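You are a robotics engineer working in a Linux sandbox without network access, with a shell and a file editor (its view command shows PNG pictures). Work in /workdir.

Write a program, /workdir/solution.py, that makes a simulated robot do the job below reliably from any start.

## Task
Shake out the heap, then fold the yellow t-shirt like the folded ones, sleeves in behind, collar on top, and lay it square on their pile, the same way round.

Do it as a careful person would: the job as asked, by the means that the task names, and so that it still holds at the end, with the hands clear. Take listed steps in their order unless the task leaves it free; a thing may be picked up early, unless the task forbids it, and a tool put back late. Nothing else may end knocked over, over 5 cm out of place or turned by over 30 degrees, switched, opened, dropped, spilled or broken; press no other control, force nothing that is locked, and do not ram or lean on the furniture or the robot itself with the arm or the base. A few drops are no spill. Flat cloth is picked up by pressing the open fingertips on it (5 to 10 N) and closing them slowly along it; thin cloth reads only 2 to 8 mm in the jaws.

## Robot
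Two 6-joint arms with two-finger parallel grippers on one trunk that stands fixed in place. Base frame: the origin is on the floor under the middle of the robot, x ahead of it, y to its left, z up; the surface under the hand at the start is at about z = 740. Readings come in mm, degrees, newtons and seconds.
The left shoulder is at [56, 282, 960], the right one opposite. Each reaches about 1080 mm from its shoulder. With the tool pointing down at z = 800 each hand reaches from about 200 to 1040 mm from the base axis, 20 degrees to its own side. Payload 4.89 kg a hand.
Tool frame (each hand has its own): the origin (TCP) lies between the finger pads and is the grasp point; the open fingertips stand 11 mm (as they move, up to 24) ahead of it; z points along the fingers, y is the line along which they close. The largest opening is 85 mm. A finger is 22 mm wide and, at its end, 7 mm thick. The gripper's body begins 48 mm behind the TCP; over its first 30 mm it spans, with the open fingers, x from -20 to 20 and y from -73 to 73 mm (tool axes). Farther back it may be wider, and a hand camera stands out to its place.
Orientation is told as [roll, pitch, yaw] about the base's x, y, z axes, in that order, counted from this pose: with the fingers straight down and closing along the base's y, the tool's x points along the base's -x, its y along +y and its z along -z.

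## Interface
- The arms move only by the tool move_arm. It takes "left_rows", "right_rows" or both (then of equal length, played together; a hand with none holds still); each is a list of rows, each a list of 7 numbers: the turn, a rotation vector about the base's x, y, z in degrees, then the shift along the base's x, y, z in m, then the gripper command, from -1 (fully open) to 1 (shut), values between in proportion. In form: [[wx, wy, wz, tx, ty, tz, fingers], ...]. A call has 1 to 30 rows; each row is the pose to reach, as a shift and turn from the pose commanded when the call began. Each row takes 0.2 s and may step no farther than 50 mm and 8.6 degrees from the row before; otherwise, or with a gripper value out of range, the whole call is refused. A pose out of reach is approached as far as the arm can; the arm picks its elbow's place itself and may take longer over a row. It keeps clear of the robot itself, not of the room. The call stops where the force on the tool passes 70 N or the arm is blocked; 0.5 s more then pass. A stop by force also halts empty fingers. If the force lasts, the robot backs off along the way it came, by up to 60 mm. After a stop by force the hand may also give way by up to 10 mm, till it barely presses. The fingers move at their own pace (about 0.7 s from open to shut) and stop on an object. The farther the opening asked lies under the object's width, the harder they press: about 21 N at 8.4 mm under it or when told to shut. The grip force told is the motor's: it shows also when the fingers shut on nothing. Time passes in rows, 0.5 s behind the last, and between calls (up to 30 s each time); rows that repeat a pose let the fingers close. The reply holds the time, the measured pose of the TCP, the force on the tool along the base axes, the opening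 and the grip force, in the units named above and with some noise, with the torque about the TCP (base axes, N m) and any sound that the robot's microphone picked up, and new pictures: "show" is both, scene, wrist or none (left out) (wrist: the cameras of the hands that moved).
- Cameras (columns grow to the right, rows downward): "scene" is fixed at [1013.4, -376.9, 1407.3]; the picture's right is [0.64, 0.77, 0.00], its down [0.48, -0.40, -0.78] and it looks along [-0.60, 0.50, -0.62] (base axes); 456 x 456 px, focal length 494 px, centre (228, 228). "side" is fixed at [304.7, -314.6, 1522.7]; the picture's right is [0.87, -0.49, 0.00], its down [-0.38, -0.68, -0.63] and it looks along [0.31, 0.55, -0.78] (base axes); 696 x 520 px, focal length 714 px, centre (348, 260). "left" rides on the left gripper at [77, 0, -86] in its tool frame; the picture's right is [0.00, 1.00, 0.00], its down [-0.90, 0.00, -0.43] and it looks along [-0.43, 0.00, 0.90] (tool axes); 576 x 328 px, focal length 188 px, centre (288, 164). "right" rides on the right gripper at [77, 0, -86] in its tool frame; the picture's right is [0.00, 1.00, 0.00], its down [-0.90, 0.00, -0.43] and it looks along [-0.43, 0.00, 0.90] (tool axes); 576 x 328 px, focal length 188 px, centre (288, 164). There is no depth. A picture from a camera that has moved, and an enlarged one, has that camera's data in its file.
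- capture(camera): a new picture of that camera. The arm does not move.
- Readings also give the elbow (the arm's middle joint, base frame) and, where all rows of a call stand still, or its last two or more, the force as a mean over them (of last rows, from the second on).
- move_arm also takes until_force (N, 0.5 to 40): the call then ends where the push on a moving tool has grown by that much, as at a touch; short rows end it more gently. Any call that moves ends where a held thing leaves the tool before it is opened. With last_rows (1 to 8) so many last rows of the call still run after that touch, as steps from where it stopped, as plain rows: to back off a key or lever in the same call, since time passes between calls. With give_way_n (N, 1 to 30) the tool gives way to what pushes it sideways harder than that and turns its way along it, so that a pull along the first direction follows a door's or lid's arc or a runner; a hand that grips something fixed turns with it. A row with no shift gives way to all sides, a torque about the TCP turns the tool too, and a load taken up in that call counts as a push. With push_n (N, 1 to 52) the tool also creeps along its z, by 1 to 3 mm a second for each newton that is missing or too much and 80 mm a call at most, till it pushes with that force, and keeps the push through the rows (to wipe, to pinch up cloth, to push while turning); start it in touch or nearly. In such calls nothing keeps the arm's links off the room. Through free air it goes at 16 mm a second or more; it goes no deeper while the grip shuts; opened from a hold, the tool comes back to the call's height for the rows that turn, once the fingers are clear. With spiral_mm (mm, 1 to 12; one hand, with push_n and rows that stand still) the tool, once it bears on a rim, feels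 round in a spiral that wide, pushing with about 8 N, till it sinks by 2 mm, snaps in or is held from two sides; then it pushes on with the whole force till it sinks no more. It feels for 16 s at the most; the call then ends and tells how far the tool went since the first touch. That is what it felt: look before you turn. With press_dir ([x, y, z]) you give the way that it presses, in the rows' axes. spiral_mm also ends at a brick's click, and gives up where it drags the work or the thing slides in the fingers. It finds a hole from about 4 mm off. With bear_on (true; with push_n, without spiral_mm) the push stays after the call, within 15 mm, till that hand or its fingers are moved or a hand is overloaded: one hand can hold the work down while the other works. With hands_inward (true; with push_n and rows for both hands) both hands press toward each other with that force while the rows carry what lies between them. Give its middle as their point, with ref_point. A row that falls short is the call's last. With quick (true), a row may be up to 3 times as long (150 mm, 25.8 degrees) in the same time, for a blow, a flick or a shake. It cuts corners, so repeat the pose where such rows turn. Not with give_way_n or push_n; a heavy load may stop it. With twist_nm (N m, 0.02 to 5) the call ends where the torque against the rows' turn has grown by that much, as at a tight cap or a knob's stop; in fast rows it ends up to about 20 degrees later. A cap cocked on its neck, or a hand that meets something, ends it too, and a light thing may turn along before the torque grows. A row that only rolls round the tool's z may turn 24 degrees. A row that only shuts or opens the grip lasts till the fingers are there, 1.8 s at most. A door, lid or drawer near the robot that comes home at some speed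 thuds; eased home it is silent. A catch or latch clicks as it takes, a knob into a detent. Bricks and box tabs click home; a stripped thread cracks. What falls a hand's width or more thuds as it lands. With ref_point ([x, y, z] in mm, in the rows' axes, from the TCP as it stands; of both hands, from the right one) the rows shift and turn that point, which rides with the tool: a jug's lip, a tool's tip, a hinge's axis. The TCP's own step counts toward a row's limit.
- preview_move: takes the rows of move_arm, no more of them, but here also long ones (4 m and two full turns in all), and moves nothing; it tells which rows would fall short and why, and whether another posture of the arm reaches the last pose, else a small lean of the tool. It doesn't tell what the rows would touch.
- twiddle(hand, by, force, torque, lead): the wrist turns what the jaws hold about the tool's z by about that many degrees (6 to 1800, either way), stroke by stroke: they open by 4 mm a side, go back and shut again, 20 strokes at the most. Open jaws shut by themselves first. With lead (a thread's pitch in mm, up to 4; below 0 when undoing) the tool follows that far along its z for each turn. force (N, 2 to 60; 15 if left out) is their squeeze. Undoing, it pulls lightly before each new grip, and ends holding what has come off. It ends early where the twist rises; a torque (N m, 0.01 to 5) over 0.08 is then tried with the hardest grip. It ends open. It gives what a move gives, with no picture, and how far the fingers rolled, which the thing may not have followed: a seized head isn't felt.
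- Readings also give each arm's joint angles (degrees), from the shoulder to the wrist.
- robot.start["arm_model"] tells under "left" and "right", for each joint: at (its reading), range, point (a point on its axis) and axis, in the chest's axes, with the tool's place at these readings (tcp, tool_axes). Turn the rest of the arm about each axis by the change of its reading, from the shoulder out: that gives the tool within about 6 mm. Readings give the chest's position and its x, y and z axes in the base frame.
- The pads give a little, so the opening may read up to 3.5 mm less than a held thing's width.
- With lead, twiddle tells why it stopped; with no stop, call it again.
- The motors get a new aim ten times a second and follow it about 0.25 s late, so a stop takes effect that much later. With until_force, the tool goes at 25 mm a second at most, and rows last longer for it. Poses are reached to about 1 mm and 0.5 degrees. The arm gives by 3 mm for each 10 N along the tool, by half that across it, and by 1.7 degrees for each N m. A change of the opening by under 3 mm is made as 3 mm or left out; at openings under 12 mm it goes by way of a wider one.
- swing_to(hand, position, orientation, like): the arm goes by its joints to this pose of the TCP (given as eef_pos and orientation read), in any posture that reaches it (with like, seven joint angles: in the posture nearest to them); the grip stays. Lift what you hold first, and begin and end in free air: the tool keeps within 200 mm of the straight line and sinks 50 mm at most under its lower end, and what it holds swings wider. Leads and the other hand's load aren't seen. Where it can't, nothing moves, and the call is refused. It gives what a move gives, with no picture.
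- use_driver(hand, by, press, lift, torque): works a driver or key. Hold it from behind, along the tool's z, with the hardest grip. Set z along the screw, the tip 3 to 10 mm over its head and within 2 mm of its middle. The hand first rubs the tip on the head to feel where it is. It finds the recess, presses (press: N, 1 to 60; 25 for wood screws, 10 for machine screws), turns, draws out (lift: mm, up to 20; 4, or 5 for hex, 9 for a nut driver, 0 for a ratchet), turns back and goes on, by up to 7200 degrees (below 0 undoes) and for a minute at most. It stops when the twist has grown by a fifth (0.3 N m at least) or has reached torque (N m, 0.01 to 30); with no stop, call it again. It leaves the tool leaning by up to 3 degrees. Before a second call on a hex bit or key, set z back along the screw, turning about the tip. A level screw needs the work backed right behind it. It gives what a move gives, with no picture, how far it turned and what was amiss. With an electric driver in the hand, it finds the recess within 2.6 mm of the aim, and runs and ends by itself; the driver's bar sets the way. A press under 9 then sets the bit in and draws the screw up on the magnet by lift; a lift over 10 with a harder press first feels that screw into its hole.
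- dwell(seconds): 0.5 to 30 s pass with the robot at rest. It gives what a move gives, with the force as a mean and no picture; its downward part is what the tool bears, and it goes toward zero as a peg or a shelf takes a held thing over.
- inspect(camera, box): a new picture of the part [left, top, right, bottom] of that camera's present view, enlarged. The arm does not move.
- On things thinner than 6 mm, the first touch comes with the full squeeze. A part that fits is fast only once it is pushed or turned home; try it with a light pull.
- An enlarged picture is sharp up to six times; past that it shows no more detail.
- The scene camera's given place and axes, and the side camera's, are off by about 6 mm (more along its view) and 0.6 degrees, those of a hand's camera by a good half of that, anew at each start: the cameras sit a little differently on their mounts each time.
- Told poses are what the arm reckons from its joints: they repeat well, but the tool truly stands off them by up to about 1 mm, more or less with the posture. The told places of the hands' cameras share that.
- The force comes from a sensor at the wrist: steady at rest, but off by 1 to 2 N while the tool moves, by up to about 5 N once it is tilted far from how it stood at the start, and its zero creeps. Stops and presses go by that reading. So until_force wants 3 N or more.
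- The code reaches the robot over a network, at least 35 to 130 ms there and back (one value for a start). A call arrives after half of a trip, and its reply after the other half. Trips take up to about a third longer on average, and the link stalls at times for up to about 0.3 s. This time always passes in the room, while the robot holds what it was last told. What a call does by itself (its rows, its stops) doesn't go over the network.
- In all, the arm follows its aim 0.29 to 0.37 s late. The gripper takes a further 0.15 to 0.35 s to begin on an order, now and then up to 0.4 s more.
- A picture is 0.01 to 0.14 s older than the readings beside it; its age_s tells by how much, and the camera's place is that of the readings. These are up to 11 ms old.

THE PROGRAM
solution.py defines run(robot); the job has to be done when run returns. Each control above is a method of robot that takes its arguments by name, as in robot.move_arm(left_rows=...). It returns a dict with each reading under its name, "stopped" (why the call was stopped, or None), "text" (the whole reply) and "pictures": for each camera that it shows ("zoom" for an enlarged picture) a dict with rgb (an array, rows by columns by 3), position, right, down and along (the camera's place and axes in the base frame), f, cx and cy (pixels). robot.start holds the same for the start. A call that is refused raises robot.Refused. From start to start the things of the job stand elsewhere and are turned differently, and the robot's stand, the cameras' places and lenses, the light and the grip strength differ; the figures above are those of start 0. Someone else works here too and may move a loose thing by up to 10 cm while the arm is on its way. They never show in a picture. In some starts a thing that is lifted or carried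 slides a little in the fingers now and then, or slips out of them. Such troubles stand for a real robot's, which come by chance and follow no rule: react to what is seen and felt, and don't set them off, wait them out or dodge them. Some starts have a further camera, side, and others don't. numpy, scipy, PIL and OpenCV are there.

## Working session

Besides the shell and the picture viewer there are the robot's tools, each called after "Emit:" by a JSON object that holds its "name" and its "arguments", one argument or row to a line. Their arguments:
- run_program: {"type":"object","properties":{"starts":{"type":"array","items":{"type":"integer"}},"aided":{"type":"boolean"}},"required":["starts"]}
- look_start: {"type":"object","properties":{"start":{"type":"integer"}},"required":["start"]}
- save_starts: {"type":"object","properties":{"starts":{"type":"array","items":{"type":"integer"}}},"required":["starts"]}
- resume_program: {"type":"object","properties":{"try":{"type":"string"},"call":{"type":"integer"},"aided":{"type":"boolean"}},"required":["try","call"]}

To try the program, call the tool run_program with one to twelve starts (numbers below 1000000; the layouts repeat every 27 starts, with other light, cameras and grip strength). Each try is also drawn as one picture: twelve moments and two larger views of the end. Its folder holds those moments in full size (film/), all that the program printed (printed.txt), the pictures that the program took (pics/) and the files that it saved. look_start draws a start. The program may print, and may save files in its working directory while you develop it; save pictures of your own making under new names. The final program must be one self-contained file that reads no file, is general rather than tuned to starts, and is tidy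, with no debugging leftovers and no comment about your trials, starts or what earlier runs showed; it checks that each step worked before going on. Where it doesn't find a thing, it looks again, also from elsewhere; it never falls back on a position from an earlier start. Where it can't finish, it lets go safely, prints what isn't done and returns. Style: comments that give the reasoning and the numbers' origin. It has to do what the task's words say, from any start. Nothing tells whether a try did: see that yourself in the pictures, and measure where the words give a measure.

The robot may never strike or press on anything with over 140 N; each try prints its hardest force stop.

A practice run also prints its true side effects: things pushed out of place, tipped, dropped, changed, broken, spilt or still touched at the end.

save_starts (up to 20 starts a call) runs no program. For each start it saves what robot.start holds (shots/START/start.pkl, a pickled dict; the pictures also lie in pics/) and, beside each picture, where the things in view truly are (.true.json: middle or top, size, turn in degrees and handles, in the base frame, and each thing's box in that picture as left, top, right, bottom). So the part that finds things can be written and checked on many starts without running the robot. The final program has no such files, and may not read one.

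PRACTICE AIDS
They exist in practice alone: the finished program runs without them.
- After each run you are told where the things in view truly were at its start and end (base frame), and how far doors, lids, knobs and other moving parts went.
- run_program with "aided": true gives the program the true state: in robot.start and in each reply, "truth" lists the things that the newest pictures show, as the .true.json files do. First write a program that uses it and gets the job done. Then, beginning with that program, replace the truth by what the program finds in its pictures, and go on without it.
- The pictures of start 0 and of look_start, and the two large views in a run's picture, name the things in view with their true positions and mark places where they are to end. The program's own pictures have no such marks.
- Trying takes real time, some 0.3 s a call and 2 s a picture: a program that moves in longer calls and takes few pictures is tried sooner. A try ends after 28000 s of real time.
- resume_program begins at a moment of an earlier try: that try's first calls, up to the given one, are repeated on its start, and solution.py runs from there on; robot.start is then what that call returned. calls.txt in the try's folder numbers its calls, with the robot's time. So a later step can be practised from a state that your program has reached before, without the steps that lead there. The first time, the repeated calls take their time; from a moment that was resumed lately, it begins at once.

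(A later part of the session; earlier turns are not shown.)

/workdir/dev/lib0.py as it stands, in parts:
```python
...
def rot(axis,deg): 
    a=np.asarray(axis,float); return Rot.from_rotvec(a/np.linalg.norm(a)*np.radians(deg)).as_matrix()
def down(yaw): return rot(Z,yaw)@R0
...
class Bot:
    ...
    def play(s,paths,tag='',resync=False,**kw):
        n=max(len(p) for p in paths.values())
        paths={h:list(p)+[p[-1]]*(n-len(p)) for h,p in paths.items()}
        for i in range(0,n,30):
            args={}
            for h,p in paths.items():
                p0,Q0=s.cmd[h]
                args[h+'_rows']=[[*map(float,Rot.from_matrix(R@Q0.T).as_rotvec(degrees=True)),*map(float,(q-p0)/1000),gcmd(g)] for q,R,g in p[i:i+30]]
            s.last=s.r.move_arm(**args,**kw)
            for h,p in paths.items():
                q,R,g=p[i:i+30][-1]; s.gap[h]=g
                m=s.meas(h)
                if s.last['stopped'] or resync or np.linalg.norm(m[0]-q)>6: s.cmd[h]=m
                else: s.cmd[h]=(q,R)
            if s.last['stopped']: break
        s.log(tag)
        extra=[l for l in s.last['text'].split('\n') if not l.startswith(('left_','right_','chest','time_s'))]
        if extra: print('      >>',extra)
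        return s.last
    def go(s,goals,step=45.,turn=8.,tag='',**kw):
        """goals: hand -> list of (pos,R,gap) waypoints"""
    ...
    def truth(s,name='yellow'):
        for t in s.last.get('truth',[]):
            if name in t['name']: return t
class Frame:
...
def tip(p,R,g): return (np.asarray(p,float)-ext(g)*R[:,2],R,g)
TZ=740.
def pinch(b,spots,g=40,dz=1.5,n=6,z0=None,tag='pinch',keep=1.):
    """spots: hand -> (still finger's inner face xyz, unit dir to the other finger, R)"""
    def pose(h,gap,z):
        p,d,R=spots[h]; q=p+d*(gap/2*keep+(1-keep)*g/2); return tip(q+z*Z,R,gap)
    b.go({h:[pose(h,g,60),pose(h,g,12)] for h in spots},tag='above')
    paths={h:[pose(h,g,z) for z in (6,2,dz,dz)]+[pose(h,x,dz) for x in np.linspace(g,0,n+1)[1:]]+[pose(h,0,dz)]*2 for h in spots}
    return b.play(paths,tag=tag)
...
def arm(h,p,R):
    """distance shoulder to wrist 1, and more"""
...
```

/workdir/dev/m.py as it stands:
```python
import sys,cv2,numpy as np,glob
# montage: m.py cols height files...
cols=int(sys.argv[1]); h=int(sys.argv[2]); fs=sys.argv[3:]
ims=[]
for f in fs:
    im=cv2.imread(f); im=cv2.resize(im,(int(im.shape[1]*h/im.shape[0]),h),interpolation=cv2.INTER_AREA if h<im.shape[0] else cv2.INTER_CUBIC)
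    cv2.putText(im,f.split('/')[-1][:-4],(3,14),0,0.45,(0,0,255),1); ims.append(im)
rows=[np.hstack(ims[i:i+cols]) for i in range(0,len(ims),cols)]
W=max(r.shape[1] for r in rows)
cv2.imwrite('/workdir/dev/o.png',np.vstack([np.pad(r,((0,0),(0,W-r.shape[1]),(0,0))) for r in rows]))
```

Emit:
{"name": "resume_program", "arguments": {
  "try": "006_start7",
  "call": 16,
  "aided": true
}}

```text
start 7: the program ran to its end; ended at 52 s after 9 calls; force stops 0; side effects: none; picture: runs/008_start7/film.png
truly, at the start (base frame, mm): yellow t-shirt middle [627.0, -6.0, 742.0], its own corners (two of the hem, then the upper outer ends) [[588.0, -289.0, 742.0], [347.0, -59.0, 742.0], [524.0, 251.0, 743.0], [889.0, -98.0, 743.0]], the middle of its top edge [767.0, 140.0, 742.0], 100% lying open; folded green t-shirt middle [777.0, -338.0, 771.0], turned -44.0 degrees; folded blue t-shirt middle [791.0, -336.0, 750.0], turned -47.0 degrees
truly, at the end (base frame, mm): yellow t-shirt middle [644.0, 92.0, 753.0], its own corners (two of the hem, then the upper outer ends) [[755.0, 152.0, 744.0], [699.0, 190.0, 745.0], [683.0, 78.0, 754.0], [611.0, 143.0, 756.0]], the middle of its top edge [722.0, 169.0, 742.0], 26% lying open; folded green t-shirt middle [777.0, -338.0, 771.0], turned -44.0 degrees; folded blue t-shirt middle [791.0, -336.0, 750.0], turned -47.0 degrees
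9, -88.8, 774.9] [0.3, 0.3, -44.5] F [0.1, 0.2, -0.1] gap 40.0 0.0
      right [475.4, -180.2, 774.4] [0.1, 0.0, 135.7] F [-0.3, -0.5, 0.9] gap 40.5 0.1
      >> ["left joints allow a turn about the tool's z of: [170.0, -170.0]", "right joints allow a turn about the tool's z of: [290.0, -50.0]"]
[    21r   39.8s] pinch stop=None
      left [395.3, -75.1, 768.2] [0.1, 0.2, -44.1] F [-0.6, -1.9, 4.7] gap 3.2 22.2
      right [489.5, -165.6, 768.1] [0.0, 0.0, 136.0] F [-1.4, -0.6, 5.7] gap 3.2 23.3
      >> ["left joints allow a turn about the tool's z of: [170.0, -170.0]", "right joints allow a turn about the tool's z of: [290.0, -50.0]"]
left 544.3536026952978
right 795.039832442462
[    48r   44.9s] fold stop=None
      left [656.8, 194.9, 788.1] [-7.5, 0.2, -44.5] F [-0.2, -0.3, 0.3] gap 3.2 22.1
      right [751.0, 104.0, 788.3] [8.1, 0.2, 135.9] F [-0.5, 0.3, 0.5] gap 2.8 23.4
      >> ["left joints allow a turn about the tool's z of: [130.0, -210.0]", "right joints allow a turn about the tool's z of: [280.0, -60.0]"]
[    58r   46.6s] open stop=None
      left [656.9, 194.9, 788.3] [-7.6, 0.2, -44.5] F [-0.6, 0.4, 0.0] gap 24.5 0.1
      right [751.0, 103.9, 788.2] [8.1, 0.2, 135.9] F [-0.4, 0.1, 0.3] gap 24.0 0.1
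      >> ["left joints allow a turn about the tool's z of: [130.0, -210.0]", "right joints allow a turn about the tool's z of: [280.0, -60.0]"]
[    68r   49.1s] away stop=None
      left [685.0, 223.5, 838.1] [0.3, 0.3, -44.5] F [-0.2, 0.0, -0.7] gap 24.5 0.0
      right [778.5, 132.0, 838.6] [0.3, 0.0, 135.9] F [-0.6, -0.2, 0.1] gap 24.0 0.0
      >> ["left joints allow a turn about the tool's z of: [130.0, -210.0]", "right joints allow a turn about the tool's z of: [280.0, -60.0]"]
[    70r   51.7s] look stop=None
      left [527.4, 182.5, 959.6] [0.2, 0.4, -44.4] F [-0.5, 0.4, 0.1] gap 85.2 0.1
      right [672.4, -27.3, 959.3] [0.1, 0.0, 135.9] F [0.2, -0.3, -0.6] gap 85.2 0.0
      >> ["left joints allow a turn about the tool's z of: [140.0, -200.0]", "right joints allow a turn about the tool's z of: [280.0, -60.0]"]
{'name': 'yellow t-shirt', 'centre': [644.0, 92.0, 753.0], 'corners': [[653.0, 227.0, 748.0], [517.0, 89.0, 759.0], [642.0, -34.0, 754.0], [786.0, 112.0, 764.0]], 'top_z': 778.0, 'own_corners': [[755.0, 152.0, 744.0], [699.0, 190.0, 745.0], [683.0, 78.0, 754.0], [611.0, 143.0, 756.0]], 'lies_open': 0.26, 'neck': [722.0, 169.0, 742.0]}
[[ 35. 437. 744.]
 [-32. 425. 745.]
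 [ 35. 334. 754.]
 [-62. 330. 756.]] [ -1. 426. 742.]
```

```bash
cd /workdir; d=$(ls -d runs/* | tail -1); tail -12 $d/calls.txt; python3 dev/m.py 4 300 $(ls $d/pics/*.png | tail -n +4)
```

```text
14 28.6 s move_arm
15 30.3 s move_arm
16 32.1 s move_arm
17 35.0 s move_arm
18 36.7 s move_arm
19 39.8 s move_arm
20 44.9 s move_arm
21 44.9 s capture
22 46.6 s move_arm
23 49.1 s move_arm
24 51.7 s move_arm
25 51.7 s capture
```

View /workdir/dev/o.png

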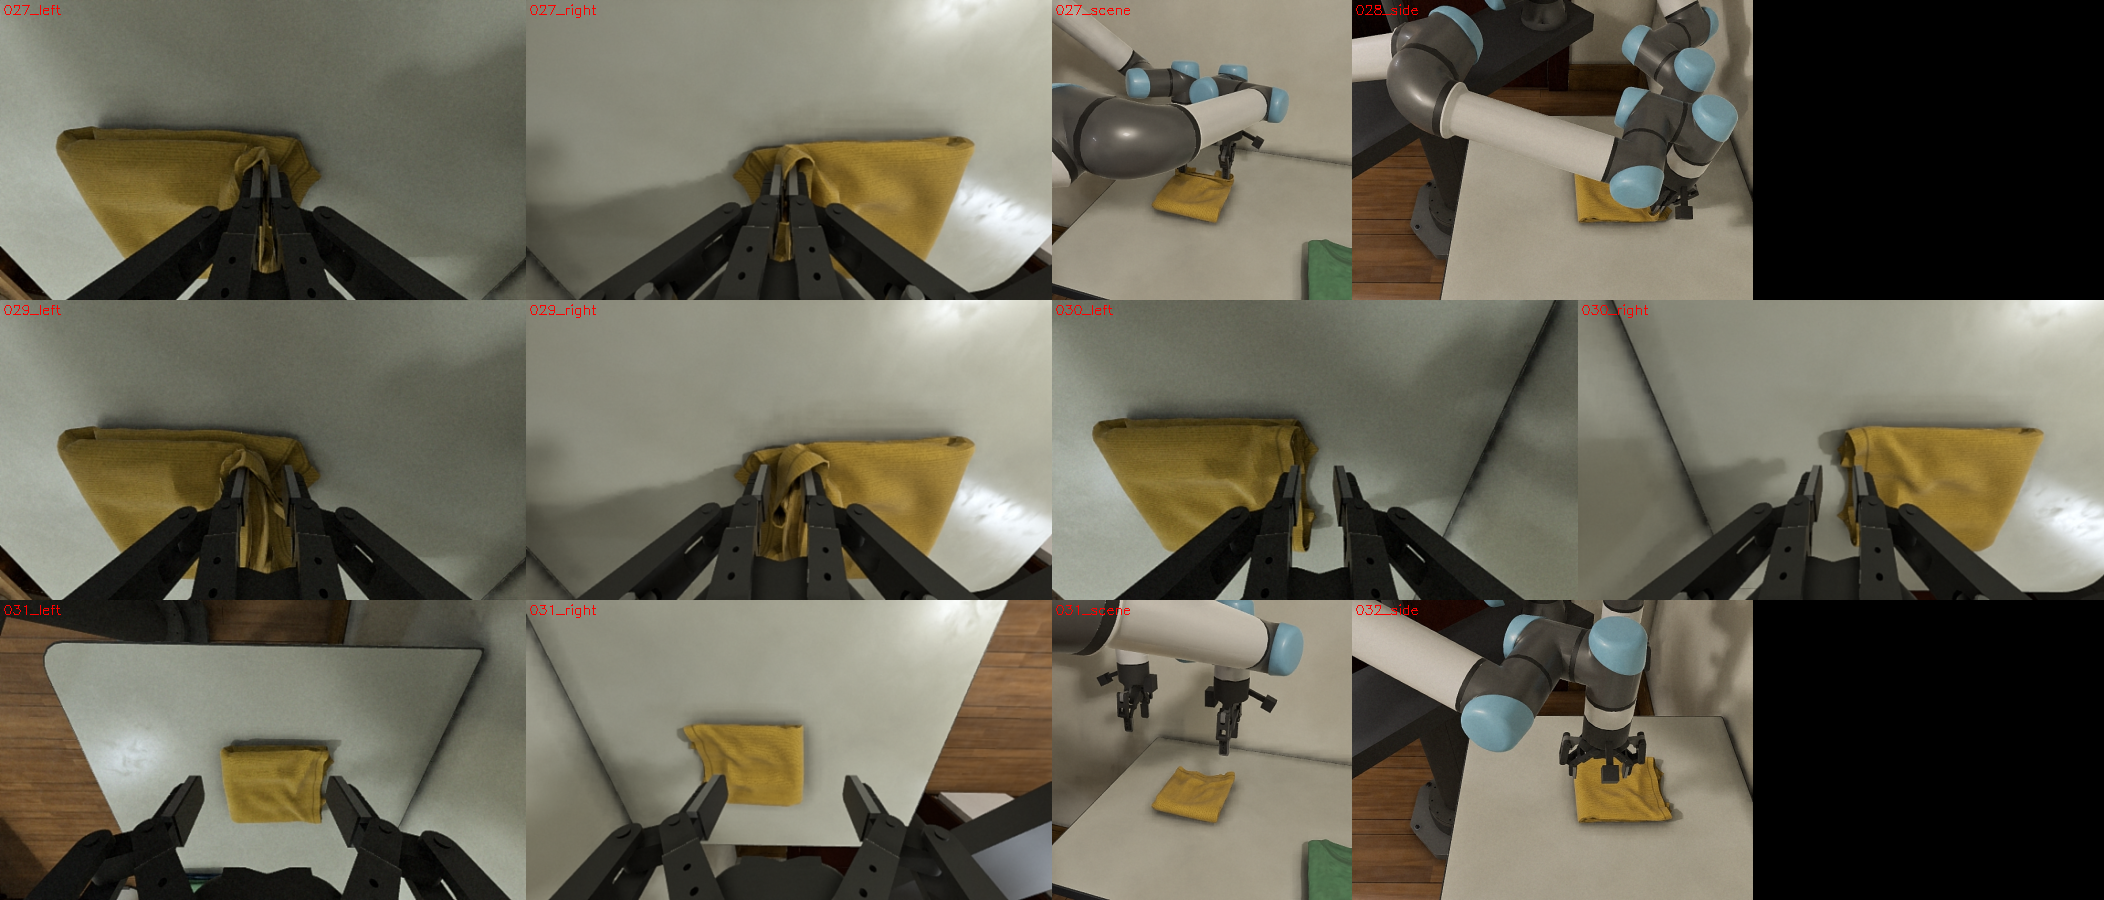

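```bash
cd /workdir; cat >> dev/lib0.py <<'E'
def projp(pic,P):
    d=np.asarray(P,float)-np.array(pic['position']); z=d@np.array(pic['along'])
    return np.array([pic['cx']+pic['f']*(d@np.array(pic['right']))/z, pic['cy']+pic['f']*(d@np.array(pic['down']))/z]),z
CAMS={}
def zoom(b,P,size=380,cams=('scene','side')):
    for c in cams:
        if c not in CAMS or c in('left','right'): CAMS[c]=b.r.capture(camera=c)['pictures'][c]
        pic=CAMS[c]; uv,z=projp(pic,P); r=size/2*pic['f']/z; H,W=pic['rgb'].shape[:2]
        r=min(r,H/2-1); x=np.clip(uv[0],r,W-r); y=np.clip(uv[1],r,H-r)
        b.r.inspect(camera=c,box=[int(x-r),int(y-r),int(x+r),int(y+r)])
E
cat > dev/e4.py <<'E'
def run(robot):
    b=Bot(robot)
    F=Frame((579.5,27.5),(np.cos(np.radians(45.5)),np.sin(np.radians(45.5))))
    g=b.truth('green'); a=np.radians(g['yaw']+90); P=Frame(g['centre'],(np.cos(a),np.sin(a))); PZ=782
    R=down(F.yaw+90)
    b.go({'left':[(F(-330,60,900),rot(F.v,-50)@down(F.yaw-90),85)],'right':[tip(F(0,0,880),R,55)]},tag='park')
    pinch(b,{'right':(F(0,32,TZ+1),-F.v,R)},g=55,n=8)
    zoom(b,F(0,60,760),cams=('left','scene'))
    L=190
    path=[]
    for t in np.linspace(0,1,12)[1:]:
        a=np.pi/2*t
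        path.append(tip(F(0,32+L*0.8*(1-np.cos(a)),TZ+3+(L+40)*np.sin(a)),R,0))
    b.play({'right':path[:5]},tag='lift1'); zoom(b,F(0,100,800),cams=('left','scene','side'))
    b.play({'right':path[5:]},tag='lift2'); zoom(b,F(0,180,870),cams=('left','scene','side'))
    R2=down(P.yaw-90)
    b.go({'right':[tip(F(60,150,1030),down(F.yaw),0),tip(P(0,175,1030),rot(P.u,15)@R2,0)]},tag='carry',step=25,turn=8)
    zoom(b,P(0,170,900))
    b.go({'right':[tip(P(0,165,PZ+185),rot(P.u,20)@R2,0),tip(P(0,60,PZ+135),rot(P.u,30)@R2,0)]},tag='lay1',step=20)
    zoom(b,P(0,50,830))
    b.go({'right':[tip(P(0,-40,PZ+60),rot(P.u,45)@R2,0),tip(P(0,-85,PZ+12),rot(P.u,58)@R2,0)]},tag='lay2',step=20)
    zoom(b,P(0,0,800))
    b.play({'right':[(*b.cmd['right'],24)]*3},tag='open')
    p=b.cmd['right'][0]
    b.go({'right':[(p-45*P.v+5*Z,None,None),(p-60*P.v+60*Z,None,None)]},step=12,tag='away')
    b.go({'right':[(P(0,-20,980),rot(P.u,-15)@down(P.yaw),85)]},tag='look',show='wrist')
    zoom(b,P(0,0,790),cams=('right','scene','side'))
    print(b.last['truth'])
E
cat dev/lib0.py dev/e4.py > solution.py
```

```text
(no output)
```

Emit:
{"name": "resume_program", "arguments": {
  "try": "008_start7",
  "call": 24,
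  "aided": true
}}

```text
start 7: the program ran to its end; ended at 84 s after 34 calls; force stops 0; side effects: none; picture: runs/009_start7/film.png
truly, at the start (base frame, mm): yellow t-shirt middle [627.0, -6.0, 742.0], its own corners (two of the hem, then the upper outer ends) [[588.0, -289.0, 742.0], [347.0, -59.0, 742.0], [524.0, 251.0, 743.0], [889.0, -98.0, 743.0]], the middle of its top edge [767.0, 140.0, 742.0], 100% lying open; folded green t-shirt middle [777.0, -338.0, 771.0], turned -44.0 degrees; folded blue t-shirt middle [791.0, -336.0, 750.0], turned -47.0 degrees
truly, at the end (base frame, mm): yellow t-shirt middle [765.0, -336.0, 799.0], its own corners (two of the hem, then the upper outer ends) [[797.0, -217.0, 793.0], [870.0, -294.0, 786.0], [738.0, -286.0, 813.0], [819.0, -352.0, 799.0]], the middle of its top edge [834.0, -261.0, 783.0], 24% lying open; folded green t-shirt middle [777.0, -338.0, 771.0], turned -44.0 degrees; folded blue t-shirt middle [790.0, -336.0, 750.0], turned -47.0 degrees
996.1] [-0.1, 0.2, 135.6] F [-0.1, -1.1, -0.8] gap 6.8 2.3
      >> ["right joints allow a turn about the tool's z of: [270.0, -70.0]"]
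[    91r   69.7s] carry stop=None
      left [413.6, 278.6, 911.4] [-0.2, -40.4, -44.2] F [-1.9, 1.0, -1.4] gap 85.2 0.0
      right [894.3, -216.2, 1052.6] [15.0, -0.3, -43.9] F [0.6, 0.2, -0.9] gap 4.0 23.9
      >> ["right joints allow a turn about the tool's z of: [120.0, -220.0]"]
[   107r   72.7s] lay1 stop=None
      left [413.6, 278.6, 911.5] [-0.2, -40.4, -44.2] F [-1.7, 1.2, -1.8] gap 85.2 0.1
      right [809.6, -302.9, 937.3] [29.8, 0.0, -44.0] F [0.7, -1.4, -0.6] gap 4.0 24.0
      >> ["right joints allow a turn about the tool's z of: [130.0, -210.0]"]
[   128r   75.7s] lay2 stop=None
      left [413.6, 278.7, 911.5] [-0.2, -40.4, -44.2] F [-1.6, 1.0, -1.8] gap 85.2 0.1
      right [703.0, -413.3, 806.4] [57.9, 0.0, -44.2] F [1.9, 0.0, -0.6] gap 4.0 24.2
      >> ["right joints allow a turn about the tool's z of: [150.0, -200.0]"]
[   142r   77.7s] open stop=None
      left [413.5, 278.8, 911.5] [-0.2, -40.4, -44.2] F [-2.1, 1.2, -1.6] gap 85.2 0.0
      right [703.2, -413.1, 806.8] [57.9, 0.0, -44.2] F [1.8, 0.6, 0.8] gap 24.0 0.0
      >> ["right joints allow a turn about the tool's z of: [150.0, -200.0]"]
[   148r   80.1s] away stop=None
      left [413.6, 278.7, 911.5] [-0.2, -40.4, -44.2] F [-2.0, 1.1, -1.6] gap 85.2 0.0
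      right [661.8, -456.1, 866.4] [57.8, 0.0, -44.2] F [1.3, 0.4, -0.8] gap 24.0 0.0
      >> ["right joints allow a turn about the tool's z of: [160.0, -180.0]"]
[   151r   83.6s] look stop=None
      left [413.6, 278.8, 911.4] [-0.2, -40.4, -44.2] F [-1.7, 1.3, -1.2] gap 85.2 0.1
      right [762.7, -351.7, 979.5] [-0.3, 15.0, 46.3] F [0.1, 0.6, -0.8] gap 85.2 0.0
      >> ["right joints allow a turn about the tool's z of: [220.0, -120.0]"]
[{'name': 'yellow t-shirt', 'centre': [765.0, -336.0, 799.0], 'corners': [[771.0, -203.0, 790.0], [654.0, -351.0, 803.0], [776.0, -459.0, 798.0], [893.0, -313.0, 794.0]], 'top_z': 834.0, 'own_corners': [[797.0, -217.0, 793.0], [870.0, -294.0, 786.0], [738.0, -286.0, 813.0], [819.0, -352.0, 799.0]], 'lies_open': 0.24, 'neck': [834.0, -261.0, 783.0]}, {'name': 'folded green t-shirt', 'centre': [777.0, -338.0, 771.0], 'size': [189.0, 229.0, 21.0], 'yaw': -44.0, 'tilt': 0, 'foot_top_z': [761.0, 782.0]}, {'name': 'folded blue t-shirt', 'centre': [790.0, -336.0, 750.0], 'size': [189.0, 229.0, 21.0], 'yaw': -47.0, 'tilt': 0, 'foot_top_z': [738.0, 762.0]}]
```

```bash
cd /workdir; d=$(ls -d runs/* | tail -1); ls $d/pics/*.png; python3 dev/m.py 5 340 $(ls $d/pics/*zoom*.png)
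```

```text
runs/009_start7/pics/033_left.png
runs/009_start7/pics/033_right.png
runs/009_start7/pics/033_scene.png
runs/009_start7/pics/038_left.png
runs/009_start7/pics/039_zoom.png
runs/009_start7/pics/040_scene.png
runs/009_start7/pics/041_zoom.png
runs/009_start7/pics/043_left.png
runs/009_start7/pics/044_zoom.png
runs/009_start7/pics/045_zoom.png
runs/009_start7/pics/046_side.png
runs/009_start7/pics/047_zoom.png
runs/009_start7/pics/049_left.png
runs/009_start7/pics/050_zoom.png
runs/009_start7/pics/051_zoom.png
runs/009_start7/pics/052_zoom.png
runs/009_start7/pics/055_zoom.png
runs/009_start7/pics/056_zoom.png
runs/009_start7/pics/058_zoom.png
runs/009_start7/pics/059_zoom.png
runs/009_start7/pics/062_zoom.png
runs/009_start7/pics/063_zoom.png
runs/009_start7/pics/066_right.png
runs/009_start7/pics/068_right.png
runs/009_start7/pics/069_zoom.png
runs/009_start7/pics/070_zoom.png
runs/009_start7/pics/071_zoom.png
```

View /workdir/dev/o.png

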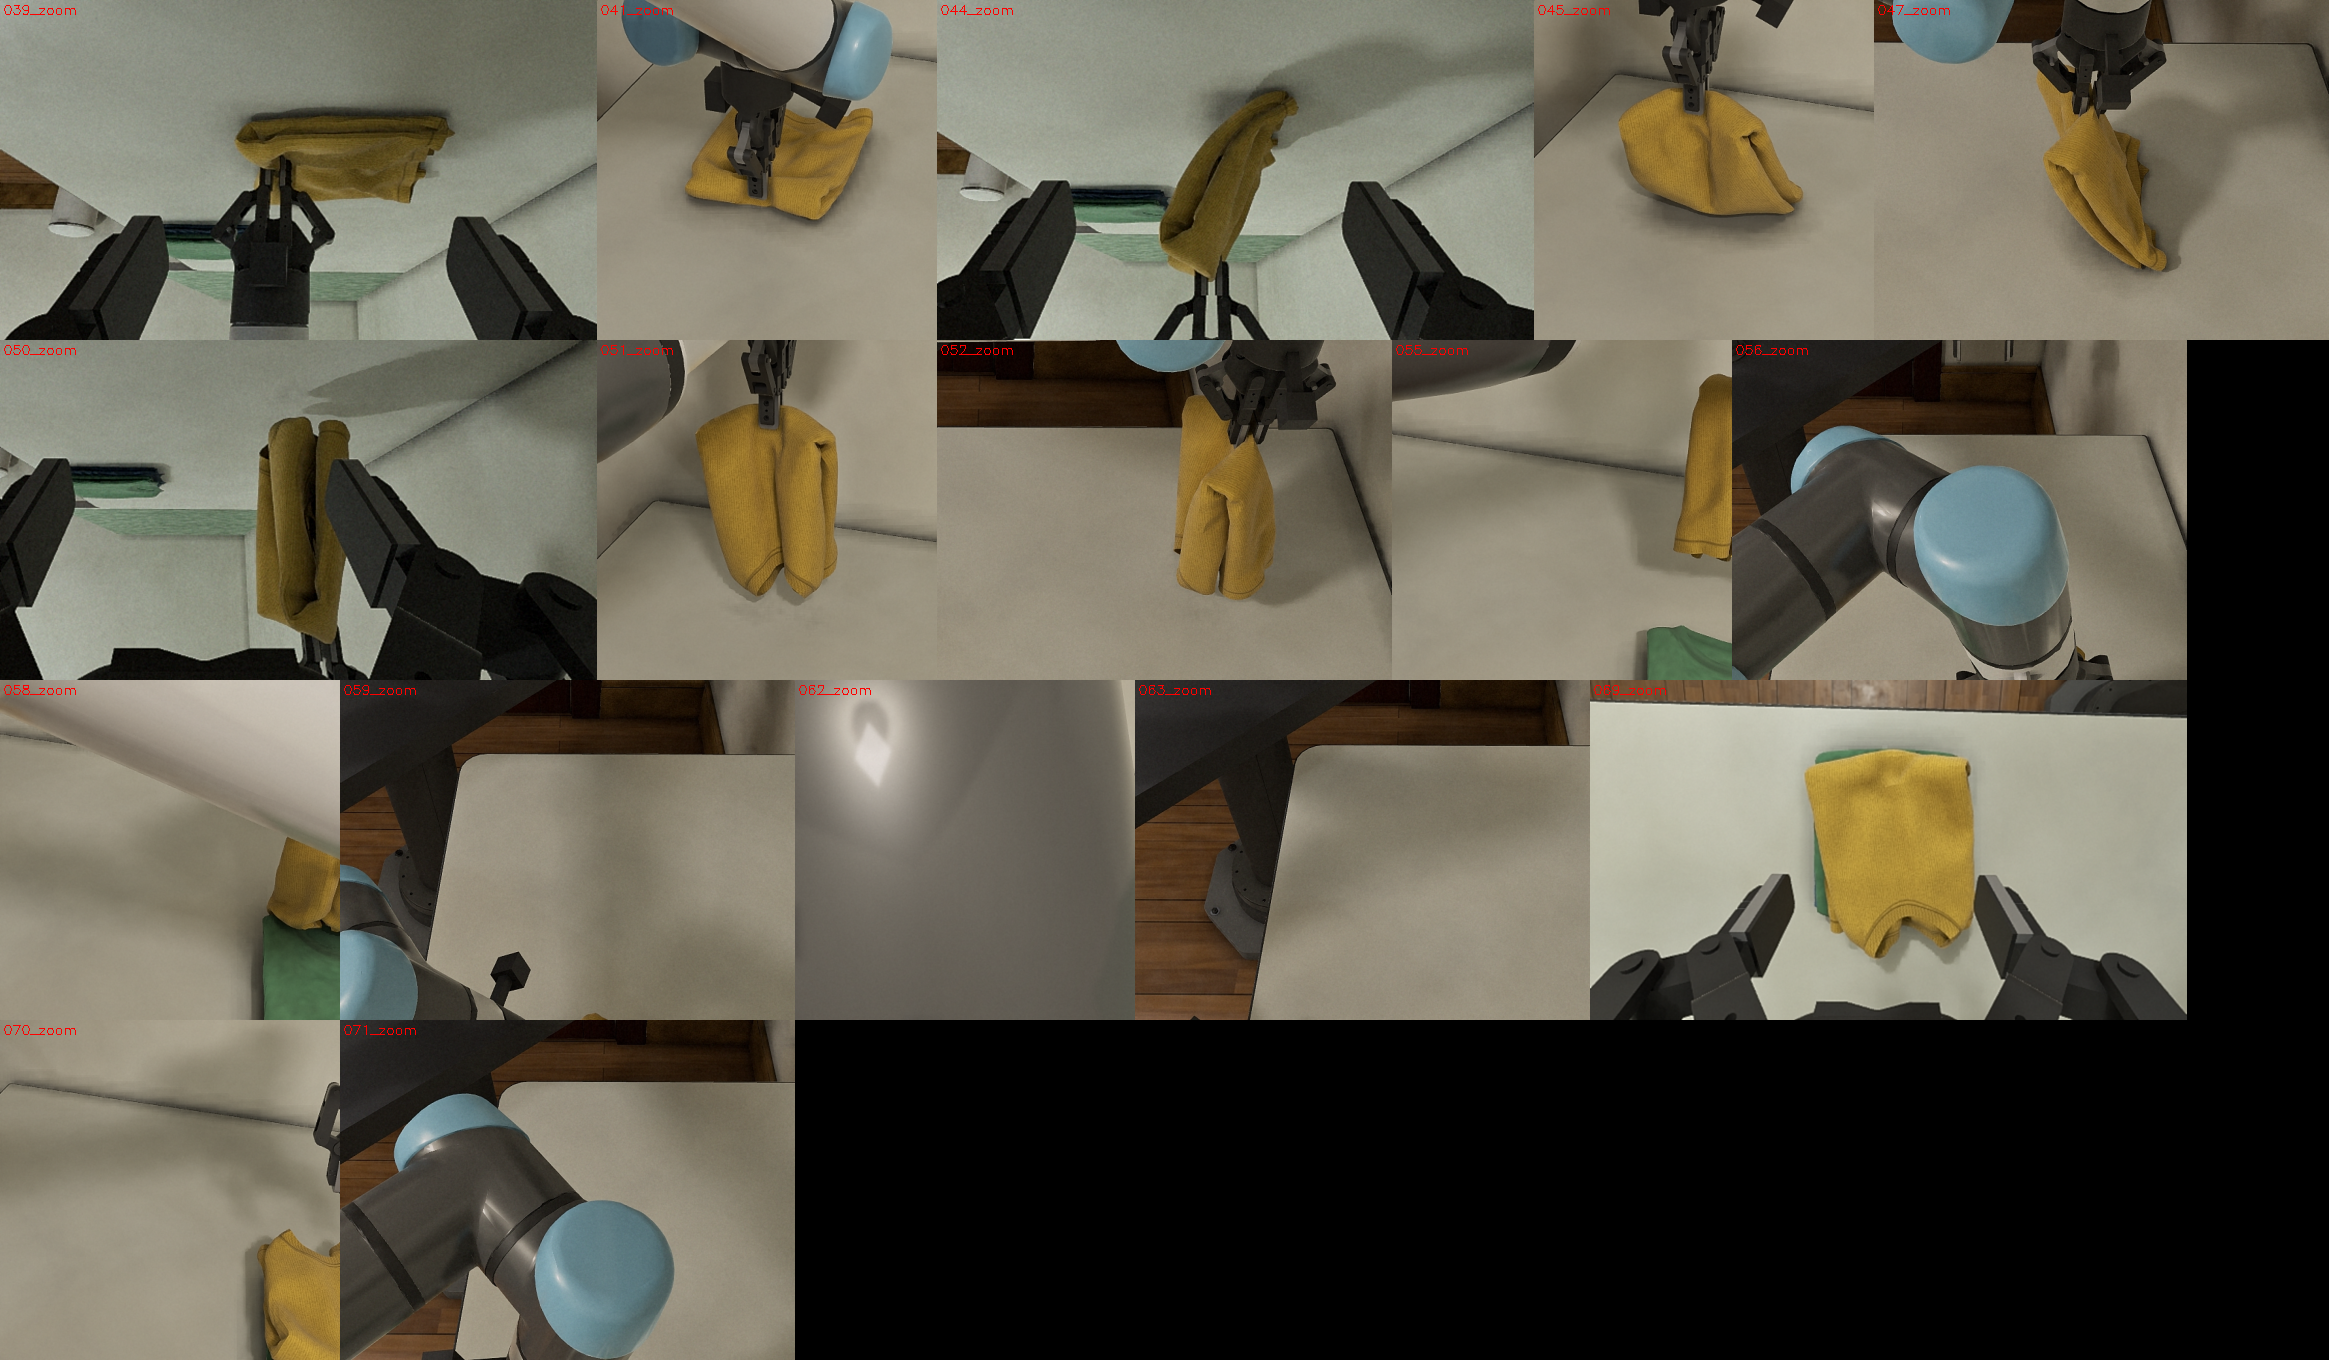

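```bash
cd /workdir; d=runs/009_start7/pics; python3 - <<'E'
import cv2,numpy as np
d='/workdir/runs/009_start7/pics/'
ims=[]
for n,box in (('051',(.25,.1,.85,.85)),('052',(.45,.1,.85,.85)),('050',(.35,.15,.7,.95)),('069',(.3,.1,.7,.9))):
    im=cv2.imread(d+n+'_zoom.png'); H,W=im.shape[:2]; print(im.shape)
    im=im[int(box[1]*H):int(box[3]*H),int(box[0]*W):int(box[2]*W)]
    ims.append(cv2.resize(im,(int(im.shape[1]*480/im.shape[0]),480),interpolation=cv2.INTER_CUBIC))
cv2.imwrite('/workdir/dev/o.png',np.hstack(ims))
E
cat $d/069_zoom.json
```

```text
(456, 456, 3)
(520, 696, 3)
(328, 576, 3)
(328, 576, 3)
{"position": [726.0, -388.1, 1082.4], "right": [-0.7224, 0.6914, -0.0056], "down": [0.6791, 0.7112, 0.1818], "along": [0.1297, 0.1275, -0.9833], "f": 259.5, "cx": 289.4, "cy": 150.2, "age_s": 0.113}
```

View /workdir/dev/o.png

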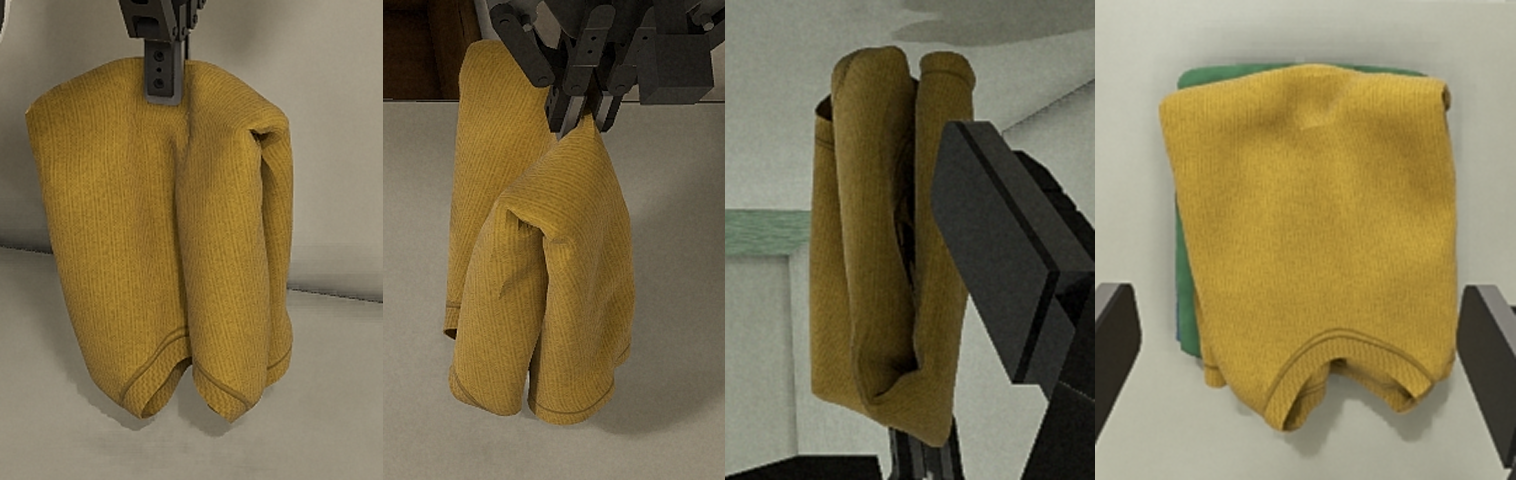

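```bash
cd /workdir; sed -i "s/        if extra: print('      >>',extra)/        extra=[l for l in extra if 'joints allow' not in l]\n        if extra: print('      >>',extra)/" dev/lib0.py
cat > dev/e5.py <<'E'
def run(robot):
    b=Bot(robot)
    F=Frame((579.5,27.5),(np.cos(np.radians(45.5)),np.sin(np.radians(45.5))))
    R=down(F.yaw)
    b.go({'left':[(F(-300,100,930),rot(F.v,-30)@down(F.yaw-90),85)],'right':[tip(F(0,102,860),R,85),tip(F(0,102,762),R,85)]},tag='park')
    b.go({'right':[tip(F(0,102,740),R,85)]},step=4,until_force=4,tag='touch')
    p=b.cmd['right'][0]
    zoom(b,F(0,100,760),cams=('left','scene'),size=300)
    path=[(p-60*t*F.v+30*t*F.u,down(F.yaw-180*t),85) for t in np.linspace(0,1,23)[1:]]
    b.play({'right':path[:11]},tag='twist')
    zoom(b,F(0,70,760),cams=('left','scene'),size=300)
    b.play({'right':path[11:]},tag='twist')
    b.go({'right':[(path[-1][0]+40*Z,None,None),(F(30,-10,960),rot(F.u,15)@down(F.yaw-180),85)]},tag='up',show='wrist')
    zoom(b,F(30,40,760),cams=('right','left','scene'),size=300)
    print(b.last['truth'])
E
cat dev/lib0.py dev/e5.py > solution.py
```

```text
(no output)
```

Emit:
{"name": "resume_program", "arguments": {
  "try": "008_start7",
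  "call": 24,
  "aided": true
}}

```text
start 7: the program ran to its end; ended at 66 s after 17 calls; force stops 0; side effects: none; picture: runs/010_start7/film.png
truly, at the start (base frame, mm): yellow t-shirt middle [627.0, -6.0, 742.0], its own corners (two of the hem, then the upper outer ends) [[588.0, -289.0, 742.0], [347.0, -59.0, 742.0], [524.0, 251.0, 743.0], [889.0, -98.0, 743.0]], the middle of its top edge [767.0, 140.0, 742.0], 100% lying open; folded green t-shirt middle [777.0, -338.0, 771.0], turned -44.0 degrees; folded blue t-shirt middle [791.0, -336.0, 750.0], turned -47.0 degrees
truly, at the end (base frame, mm): yellow t-shirt middle [636.0, 46.0, 752.0], its own corners (two of the hem, then the upper outer ends) [[535.0, -26.0, 743.0], [593.0, -57.0, 744.0], [594.0, 56.0, 753.0], [673.0, 0.0, 754.0]], the middle of its top edge [569.0, -39.0, 742.0], 26% lying open; folded green t-shirt middle [777.0, -338.0, 771.0], turned -44.0 degrees; folded blue t-shirt middle [791.0, -336.0, 750.0], turned -47.0 degrees
[     9r   56.3s] park stop=None
      left [436.3, 308.7, 930.0] [0.0, -30.1, -44.5] F [-1.1, 0.5, -1.7] gap 85.2 0.0
      right [649.7, 100.3, 772.7] [-0.2, -0.2, 45.3] F [0.3, 0.1, 0.7] gap 85.2 0.2
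[    16r   57.8s] touch stop=stopped in row 5 (right hand): the force on the tool changed by as much as was asked; the commanded pose now lies on the row's line, as far along as the tool got
      left [436.2, 308.7, 930.1] [0.0, -30.1, -44.5] F [-1.4, 0.1, -1.7] gap 85.2 0.0
      right [649.9, 100.3, 763.3] [-0.2, -0.2, 45.3] F [0.5, -0.7, 2.7] gap 85.2 0.2
      >> ["stopped in row 5 (right hand): the force on the tool changed by as much as was asked; the commanded pose now lies on the row's line, as far along as the tool got"]
[    36r   60.9s] twist stop=None
      left [436.2, 308.7, 930.1] [0.0, -30.1, -44.5] F [-1.2, 0.1, -1.8] gap 85.2 0.0
      right [639.8, 67.8, 763.4] [0.3, 0.2, -44.7] F [0.0, 0.2, 2.6] gap 85.2 0.3
[    55r   63.9s] twist stop=None
      left [436.2, 308.7, 930.1] [0.0, -30.1, -44.5] F [-0.9, 0.5, -1.9] gap 85.2 0.0
      right [628.8, 35.9, 762.9] [0.1, 0.5, -134.5] F [-0.6, -0.4, 2.4] gap 85.2 0.1
[    61r   65.5s] up stop=None
      left [436.3, 308.7, 930.0] [0.0, -30.1, -44.5] F [-1.3, 0.5, -2.2] gap 85.2 0.1
      right [593.7, -0.6, 959.0] [0.2, 15.3, -134.6] F [0.3, -0.7, -0.9] gap 85.2 0.1
[{'name': 'yellow t-shirt', 'centre': [636.0, 46.0, 752.0], 'corners': [[623.0, 172.0, 744.0], [498.0, 9.0, 762.0], [646.0, -88.0, 745.0], [762.0, 66.0, 757.0]], 'top_z': 775.0, 'own_corners': [[535.0, -26.0, 743.0], [593.0, -57.0, 744.0], [594.0, 56.0, 753.0], [673.0, 0.0, 754.0]], 'lies_open': 0.26, 'neck': [569.0, -39.0, 742.0]}, {'name': 'folded green t-shirt', 'centre': [777.0, -338.0, 771.0], 'size': [189.0, 229.0, 21.0], 'yaw': -44.0, 'tilt': 0, 'foot_top_z': [761.0, 782.0]}, {'name': 'folded blue t-shirt', 'centre': [791.0, -336.0, 750.0], 'size': [189.0, 229.0, 21.0], 'yaw': -47.0, 'tilt': 0, 'foot_top_z': [738.0, 762.0]}]
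```

```bash
cd /workdir; d=$(ls -d runs/* | tail -1); tail -22 $d/calls.txt | grep move; python3 dev/m.py 4 250 $(ls $d/pics/*zoom*.png)
```

```text
20 44.9 s move_arm
22 46.6 s move_arm
23 49.1 s move_arm
24 51.7 s move_arm
25 56.3 s move_arm
26 57.8 s move_arm
31 60.9 s move_arm
35 63.9 s move_arm
36 65.5 s move_arm
```

View /workdir/dev/o.png

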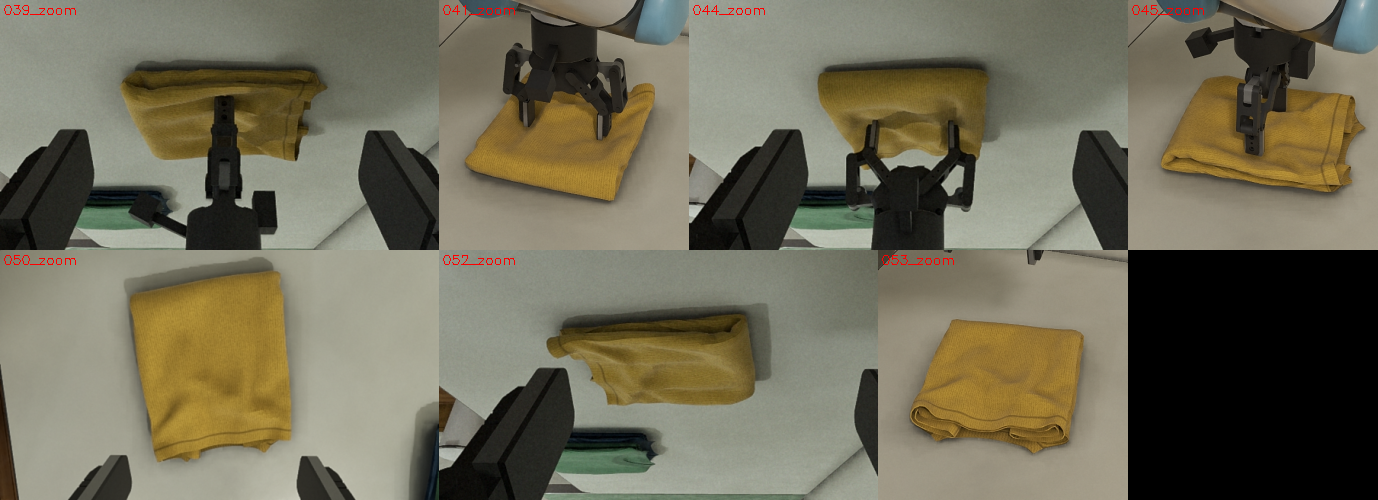

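```bash
cd /workdir; cat >> dev/lib0.py <<'E'
def ik(h,p,R):
    d,i=arm(h,p,R)
    q1=np.radians(i['q1']); a=np.array([np.cos(q1),np.sin(q1),0]); l=np.cross(Z,a)
    ax5=np.cross(R[:,2],l); ax5/=np.linalg.norm(ax5)
    q7=np.degrees(np.arctan2(-np.cross(ax5,-R[:,0])@R[:,2],ax5@-R[:,0]))
    q6=np.degrees(np.arccos(np.clip(R[:,2]@l,-1,1)))
    return round(d),round(i['q1']),round(q6),round(q7)
def corner(p,R,g):
    """pose with the finger's lowest tip corner at p"""
    lean=np.clip(R[2,0]/0.15,-1,1)
    return tip(np.asarray(p)+11*lean*R[:,0],R,g)
E
cat > dev/e6.py <<'E'
def run(robot):
    b=Bot(robot)
    G=Frame((692.5,119),(np.cos(np.radians(52.7)),np.sin(np.radians(52.7))))
    g=b.truth('green'); a=np.radians(g['yaw']+90); P=Frame(g['centre'],(np.cos(a),np.sin(a))); PZ=782
    US={'left':-66,'right':68}; PHI=42
    def pose(h,F,v,z,beta,gap,dv=0):
        R=down(F.yaw-90)
        off=np.zeros(3)
        if h=='left':
            R=rot(F.v,-PHI)@R; off=-11*R[:,0]
        B=rot(F.u,beta); R=B@R
        return tip(F(US[h],v,z)+B@off+dv*(B@F.v),R,gap)
    H=('left','right'); g0=55; v0=-28
    b.go({h:[pose(h,G,v0,900,0,g0,g0/2),pose(h,G,v0,TZ+35,0,g0,g0/2)] for h in H},tag='above',step=49,turn=8.4)
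    paths={h:[pose(h,G,v0,TZ+z,0,g0,g0/2) for z in (22,12,7,6,6)]+[pose(h,G,v0,TZ+6,0,x,x/2) for x in np.linspace(g0,0,9)[1:]]+[pose(h,G,v0,TZ+6,0,0,0)]*2 for h in H}
    b.play(paths,tag='pinch',show='wrist')
    zoom(b,G(0,-60,760),cams=('scene','side'),size=330)
    L=190
    paths={h:[pose(h,G,v0-L*0.8*(1-np.cos(a)),TZ+6+(L+45)*np.sin(a),0,0) for a in np.linspace(0,np.pi/2,12)[1:]] for h in H}
    b.play(paths,tag='lift'); zoom(b,G(0,-180,870),cams=('scene','side'))
    b.go({h:[pose(h,P,170,1000,15,0)] for h in H},step=30,tag='carry')
    zoom(b,P(0,170,900),cams=('scene',))
    way=[(160,PZ+190,20),(60,PZ+135,30),(-40,PZ+60,45),(-85,PZ+12,58)]
    for h in H: print([ik(h,*pose(h,P,*w,0)[:2]) for w in way])
    b.go({h:[pose(h,P,*w,0) for w in way] for h in H},tag='lay',step=20,show='wrist')
    b.play({h:[(*b.cmd[h],24)]*3 for h in H},tag='open')
    b.go({h:[(b.cmd[h][0]-45*P.v+5*Z,None,None),(b.cmd[h][0]-60*P.v+60*Z,None,None)] for h in H},step=12,tag='away')
    b.go({'right':[(P(0,-20,980),rot(P.u,-15)@down(P.yaw),85)],'left':[(P(-300,0,880),rot(P.v,-60)@down(P.yaw-90),85)]},tag='look',show='wrist')
    zoom(b,P(0,0,790),cams=('right','left'),size=300)
    print(b.last['truth'])
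E
cat dev/lib0.py dev/e6.py > solution.py
```

```text
(no output)
```

Emit:
{"name": "resume_program", "arguments": {
  "try": "010_start7",
  "call": 36,
  "aided": true
}}

```text
start 7: the program ran to its end; ended at 95 s after 19 calls; force stops 0; side effects: none; picture: runs/011_start7/film.png
truly, at the start (base frame, mm): yellow t-shirt middle [627.0, -6.0, 742.0], its own corners (two of the hem, then the upper outer ends) [[588.0, -289.0, 742.0], [347.0, -59.0, 742.0], [524.0, 251.0, 743.0], [889.0, -98.0, 743.0]], the middle of its top edge [767.0, 140.0, 742.0], 100% lying open; folded green t-shirt middle [777.0, -338.0, 771.0], turned -44.0 degrees; folded blue t-shirt middle [791.0, -336.0, 750.0], turned -47.0 degrees
truly, at the end (base frame, mm): yellow t-shirt middle [775.0, -335.0, 793.0], its own corners (two of the hem, then the upper outer ends) [[776.0, -202.0, 768.0], [880.0, -310.0, 786.0], [781.0, -275.0, 795.0], [836.0, -345.0, 797.0]], the middle of its top edge [856.0, -251.0, 781.0], 30% lying open; folded green t-shirt middle [777.0, -339.0, 771.0], turned -45.0 degrees; folded blue t-shirt middle [791.0, -337.0, 750.0], turned -47.0 degrees
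[     6r   69.9s] above stop=None
      left [635.3, 162.0, 797.2] [0.0, -42.1, -37.5] F [-2.0, 0.9, -1.1] gap 54.5 0.1
      right [747.0, 77.4, 794.8] [-0.1, -0.1, -37.1] F [0.0, 0.5, 0.6] gap 54.8 0.1
[    31r   73.5s] pinch stop=None
      left [617.4, 141.5, 773.1] [0.2, -42.2, -37.4] F [-0.3, 2.5, 2.6] gap 5.2 16.2
      right [730.5, 56.4, 772.4] [0.2, 0.0, -37.2] F [0.1, 1.7, 5.5] gap 8.5 6.4
[    53r   76.6s] lift stop=None
      left [524.6, 21.1, 1006.7] [0.0, -42.0, -37.3] F [-1.1, 1.4, -2.6] gap 4.8 15.0
      right [637.1, -65.1, 1004.7] [0.1, 0.0, -37.2] F [0.0, 0.9, -1.1] gap 7.5 4.1
[    76r   80.9s] carry stop=None
      left [837.9, -168.4, 1025.2] [19.6, -40.3, -56.9] F [-2.2, 0.3, -3.3] gap 4.8 15.5
      right [939.9, -266.8, 1023.9] [15.2, -0.2, -43.8] F [0.4, -0.9, 0.0] gap 7.5 4.2
[(738, -31, 84, -23), (735, -41, 70, -23), (764, -51, 53, -28), (804, -56, 41, -38)]
[(749, -4, 75, -42), (627, -12, 65, -36), (513, -24, 48, -27), (474, -32, 34, -21)]
[   109r   86.3s] lay stop=None
      left [650.0, -362.4, 808.7] [65.2, -20.6, -81.4] F [-2.5, -0.8, -3.7] gap 4.5 13.8
      right [753.4, -461.2, 806.6] [57.8, -0.2, -44.0] F [0.8, 0.7, -1.1] gap 7.2 3.8
[   120r   88.9s] open stop=None
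      left [649.6, -363.1, 807.3] [65.2, -20.6, -81.4] F [-2.6, -0.5, -2.8] gap 24.5 0.1
      right [753.4, -461.4, 806.6] [58.0, -0.3, -44.0] F [2.0, 1.5, 0.2] gap 24.5 0.2
[   127r   91.4s] away stop=None
      left [607.6, -406.7, 867.4] [65.1, -20.6, -81.4] F [-3.1, -0.6, -4.7] gap 24.5 0.1
      right [710.9, -504.2, 866.2] [58.0, -0.3, -44.0] F [1.2, 0.0, -2.6] gap 24.5 0.1
[   131r   95.0s] look stop=None
      left [560.5, -129.3, 880.8] [-0.1, -60.1, -44.0] F [-3.2, 0.9, -2.5] gap 84.8 0.1
      right [764.0, -352.5, 979.8] [0.3, 14.7, 46.3] F [0.4, 0.1, -0.7] gap 85.2 0.0
[{'name': 'yellow t-shirt', 'centre': [775.0, -335.0, 793.0], 'corners': [[784.0, -195.0, 785.0], [647.0, -348.0, 797.0], [776.0, -464.0, 803.0], [922.0, -328.0, 788.0]], 'top_z': 816.0, 'own_corners': [[776.0, -202.0, 768.0], [880.0, -310.0, 786.0], [781.0, -275.0, 795.0], [836.0, -345.0, 797.0]], 'lies_open': 0.3, 'neck': [856.0, -251.0, 781.0]}, {'name': 'folded green t-shirt', 'centre': [777.0, -339.0, 771.0], 'size': [189.0, 229.0, 21.0], 'yaw': -45.0, 'tilt': 0, 'foot_top_z': [761.0, 782.0]}, {'name': 'folded blue t-shirt', 'centre': [791.0, -337.0, 750.0], 'size': [189.0, 229.0, 21.0], 'yaw': -47.0, 'tilt': 0, 'foot_top_z': [738.0, 762.0]}]
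```

```bash
cd /workdir; d=$(ls -d runs/* | tail -1); head -8 $d/printed.txt; python3 dev/m.py 4 300 $(ls $d/pics/*zoom*.png)
```

```text
[     6r   69.9s] above stop=None
      left [635.3, 162.0, 797.2] [0.0, -42.1, -37.5] F [-2.0, 0.9, -1.1] gap 54.5 0.1
      right [747.0, 77.4, 794.8] [-0.1, -0.1, -37.1] F [0.0, 0.5, 0.6] gap 54.8 0.1
[    31r   73.5s] pinch stop=None
      left [617.4, 141.5, 773.1] [0.2, -42.2, -37.4] F [-0.3, 2.5, 2.6] gap 5.2 16.2
      right [730.5, 56.4, 772.4] [0.2, 0.0, -37.2] F [0.1, 1.7, 5.5] gap 8.5 6.4
[    53r   76.6s] lift stop=None
      left [524.6, 21.1, 1006.7] [0.0, -42.0, -37.3] F [-1.1, 1.4, -2.6] gap 4.8 15.0
```

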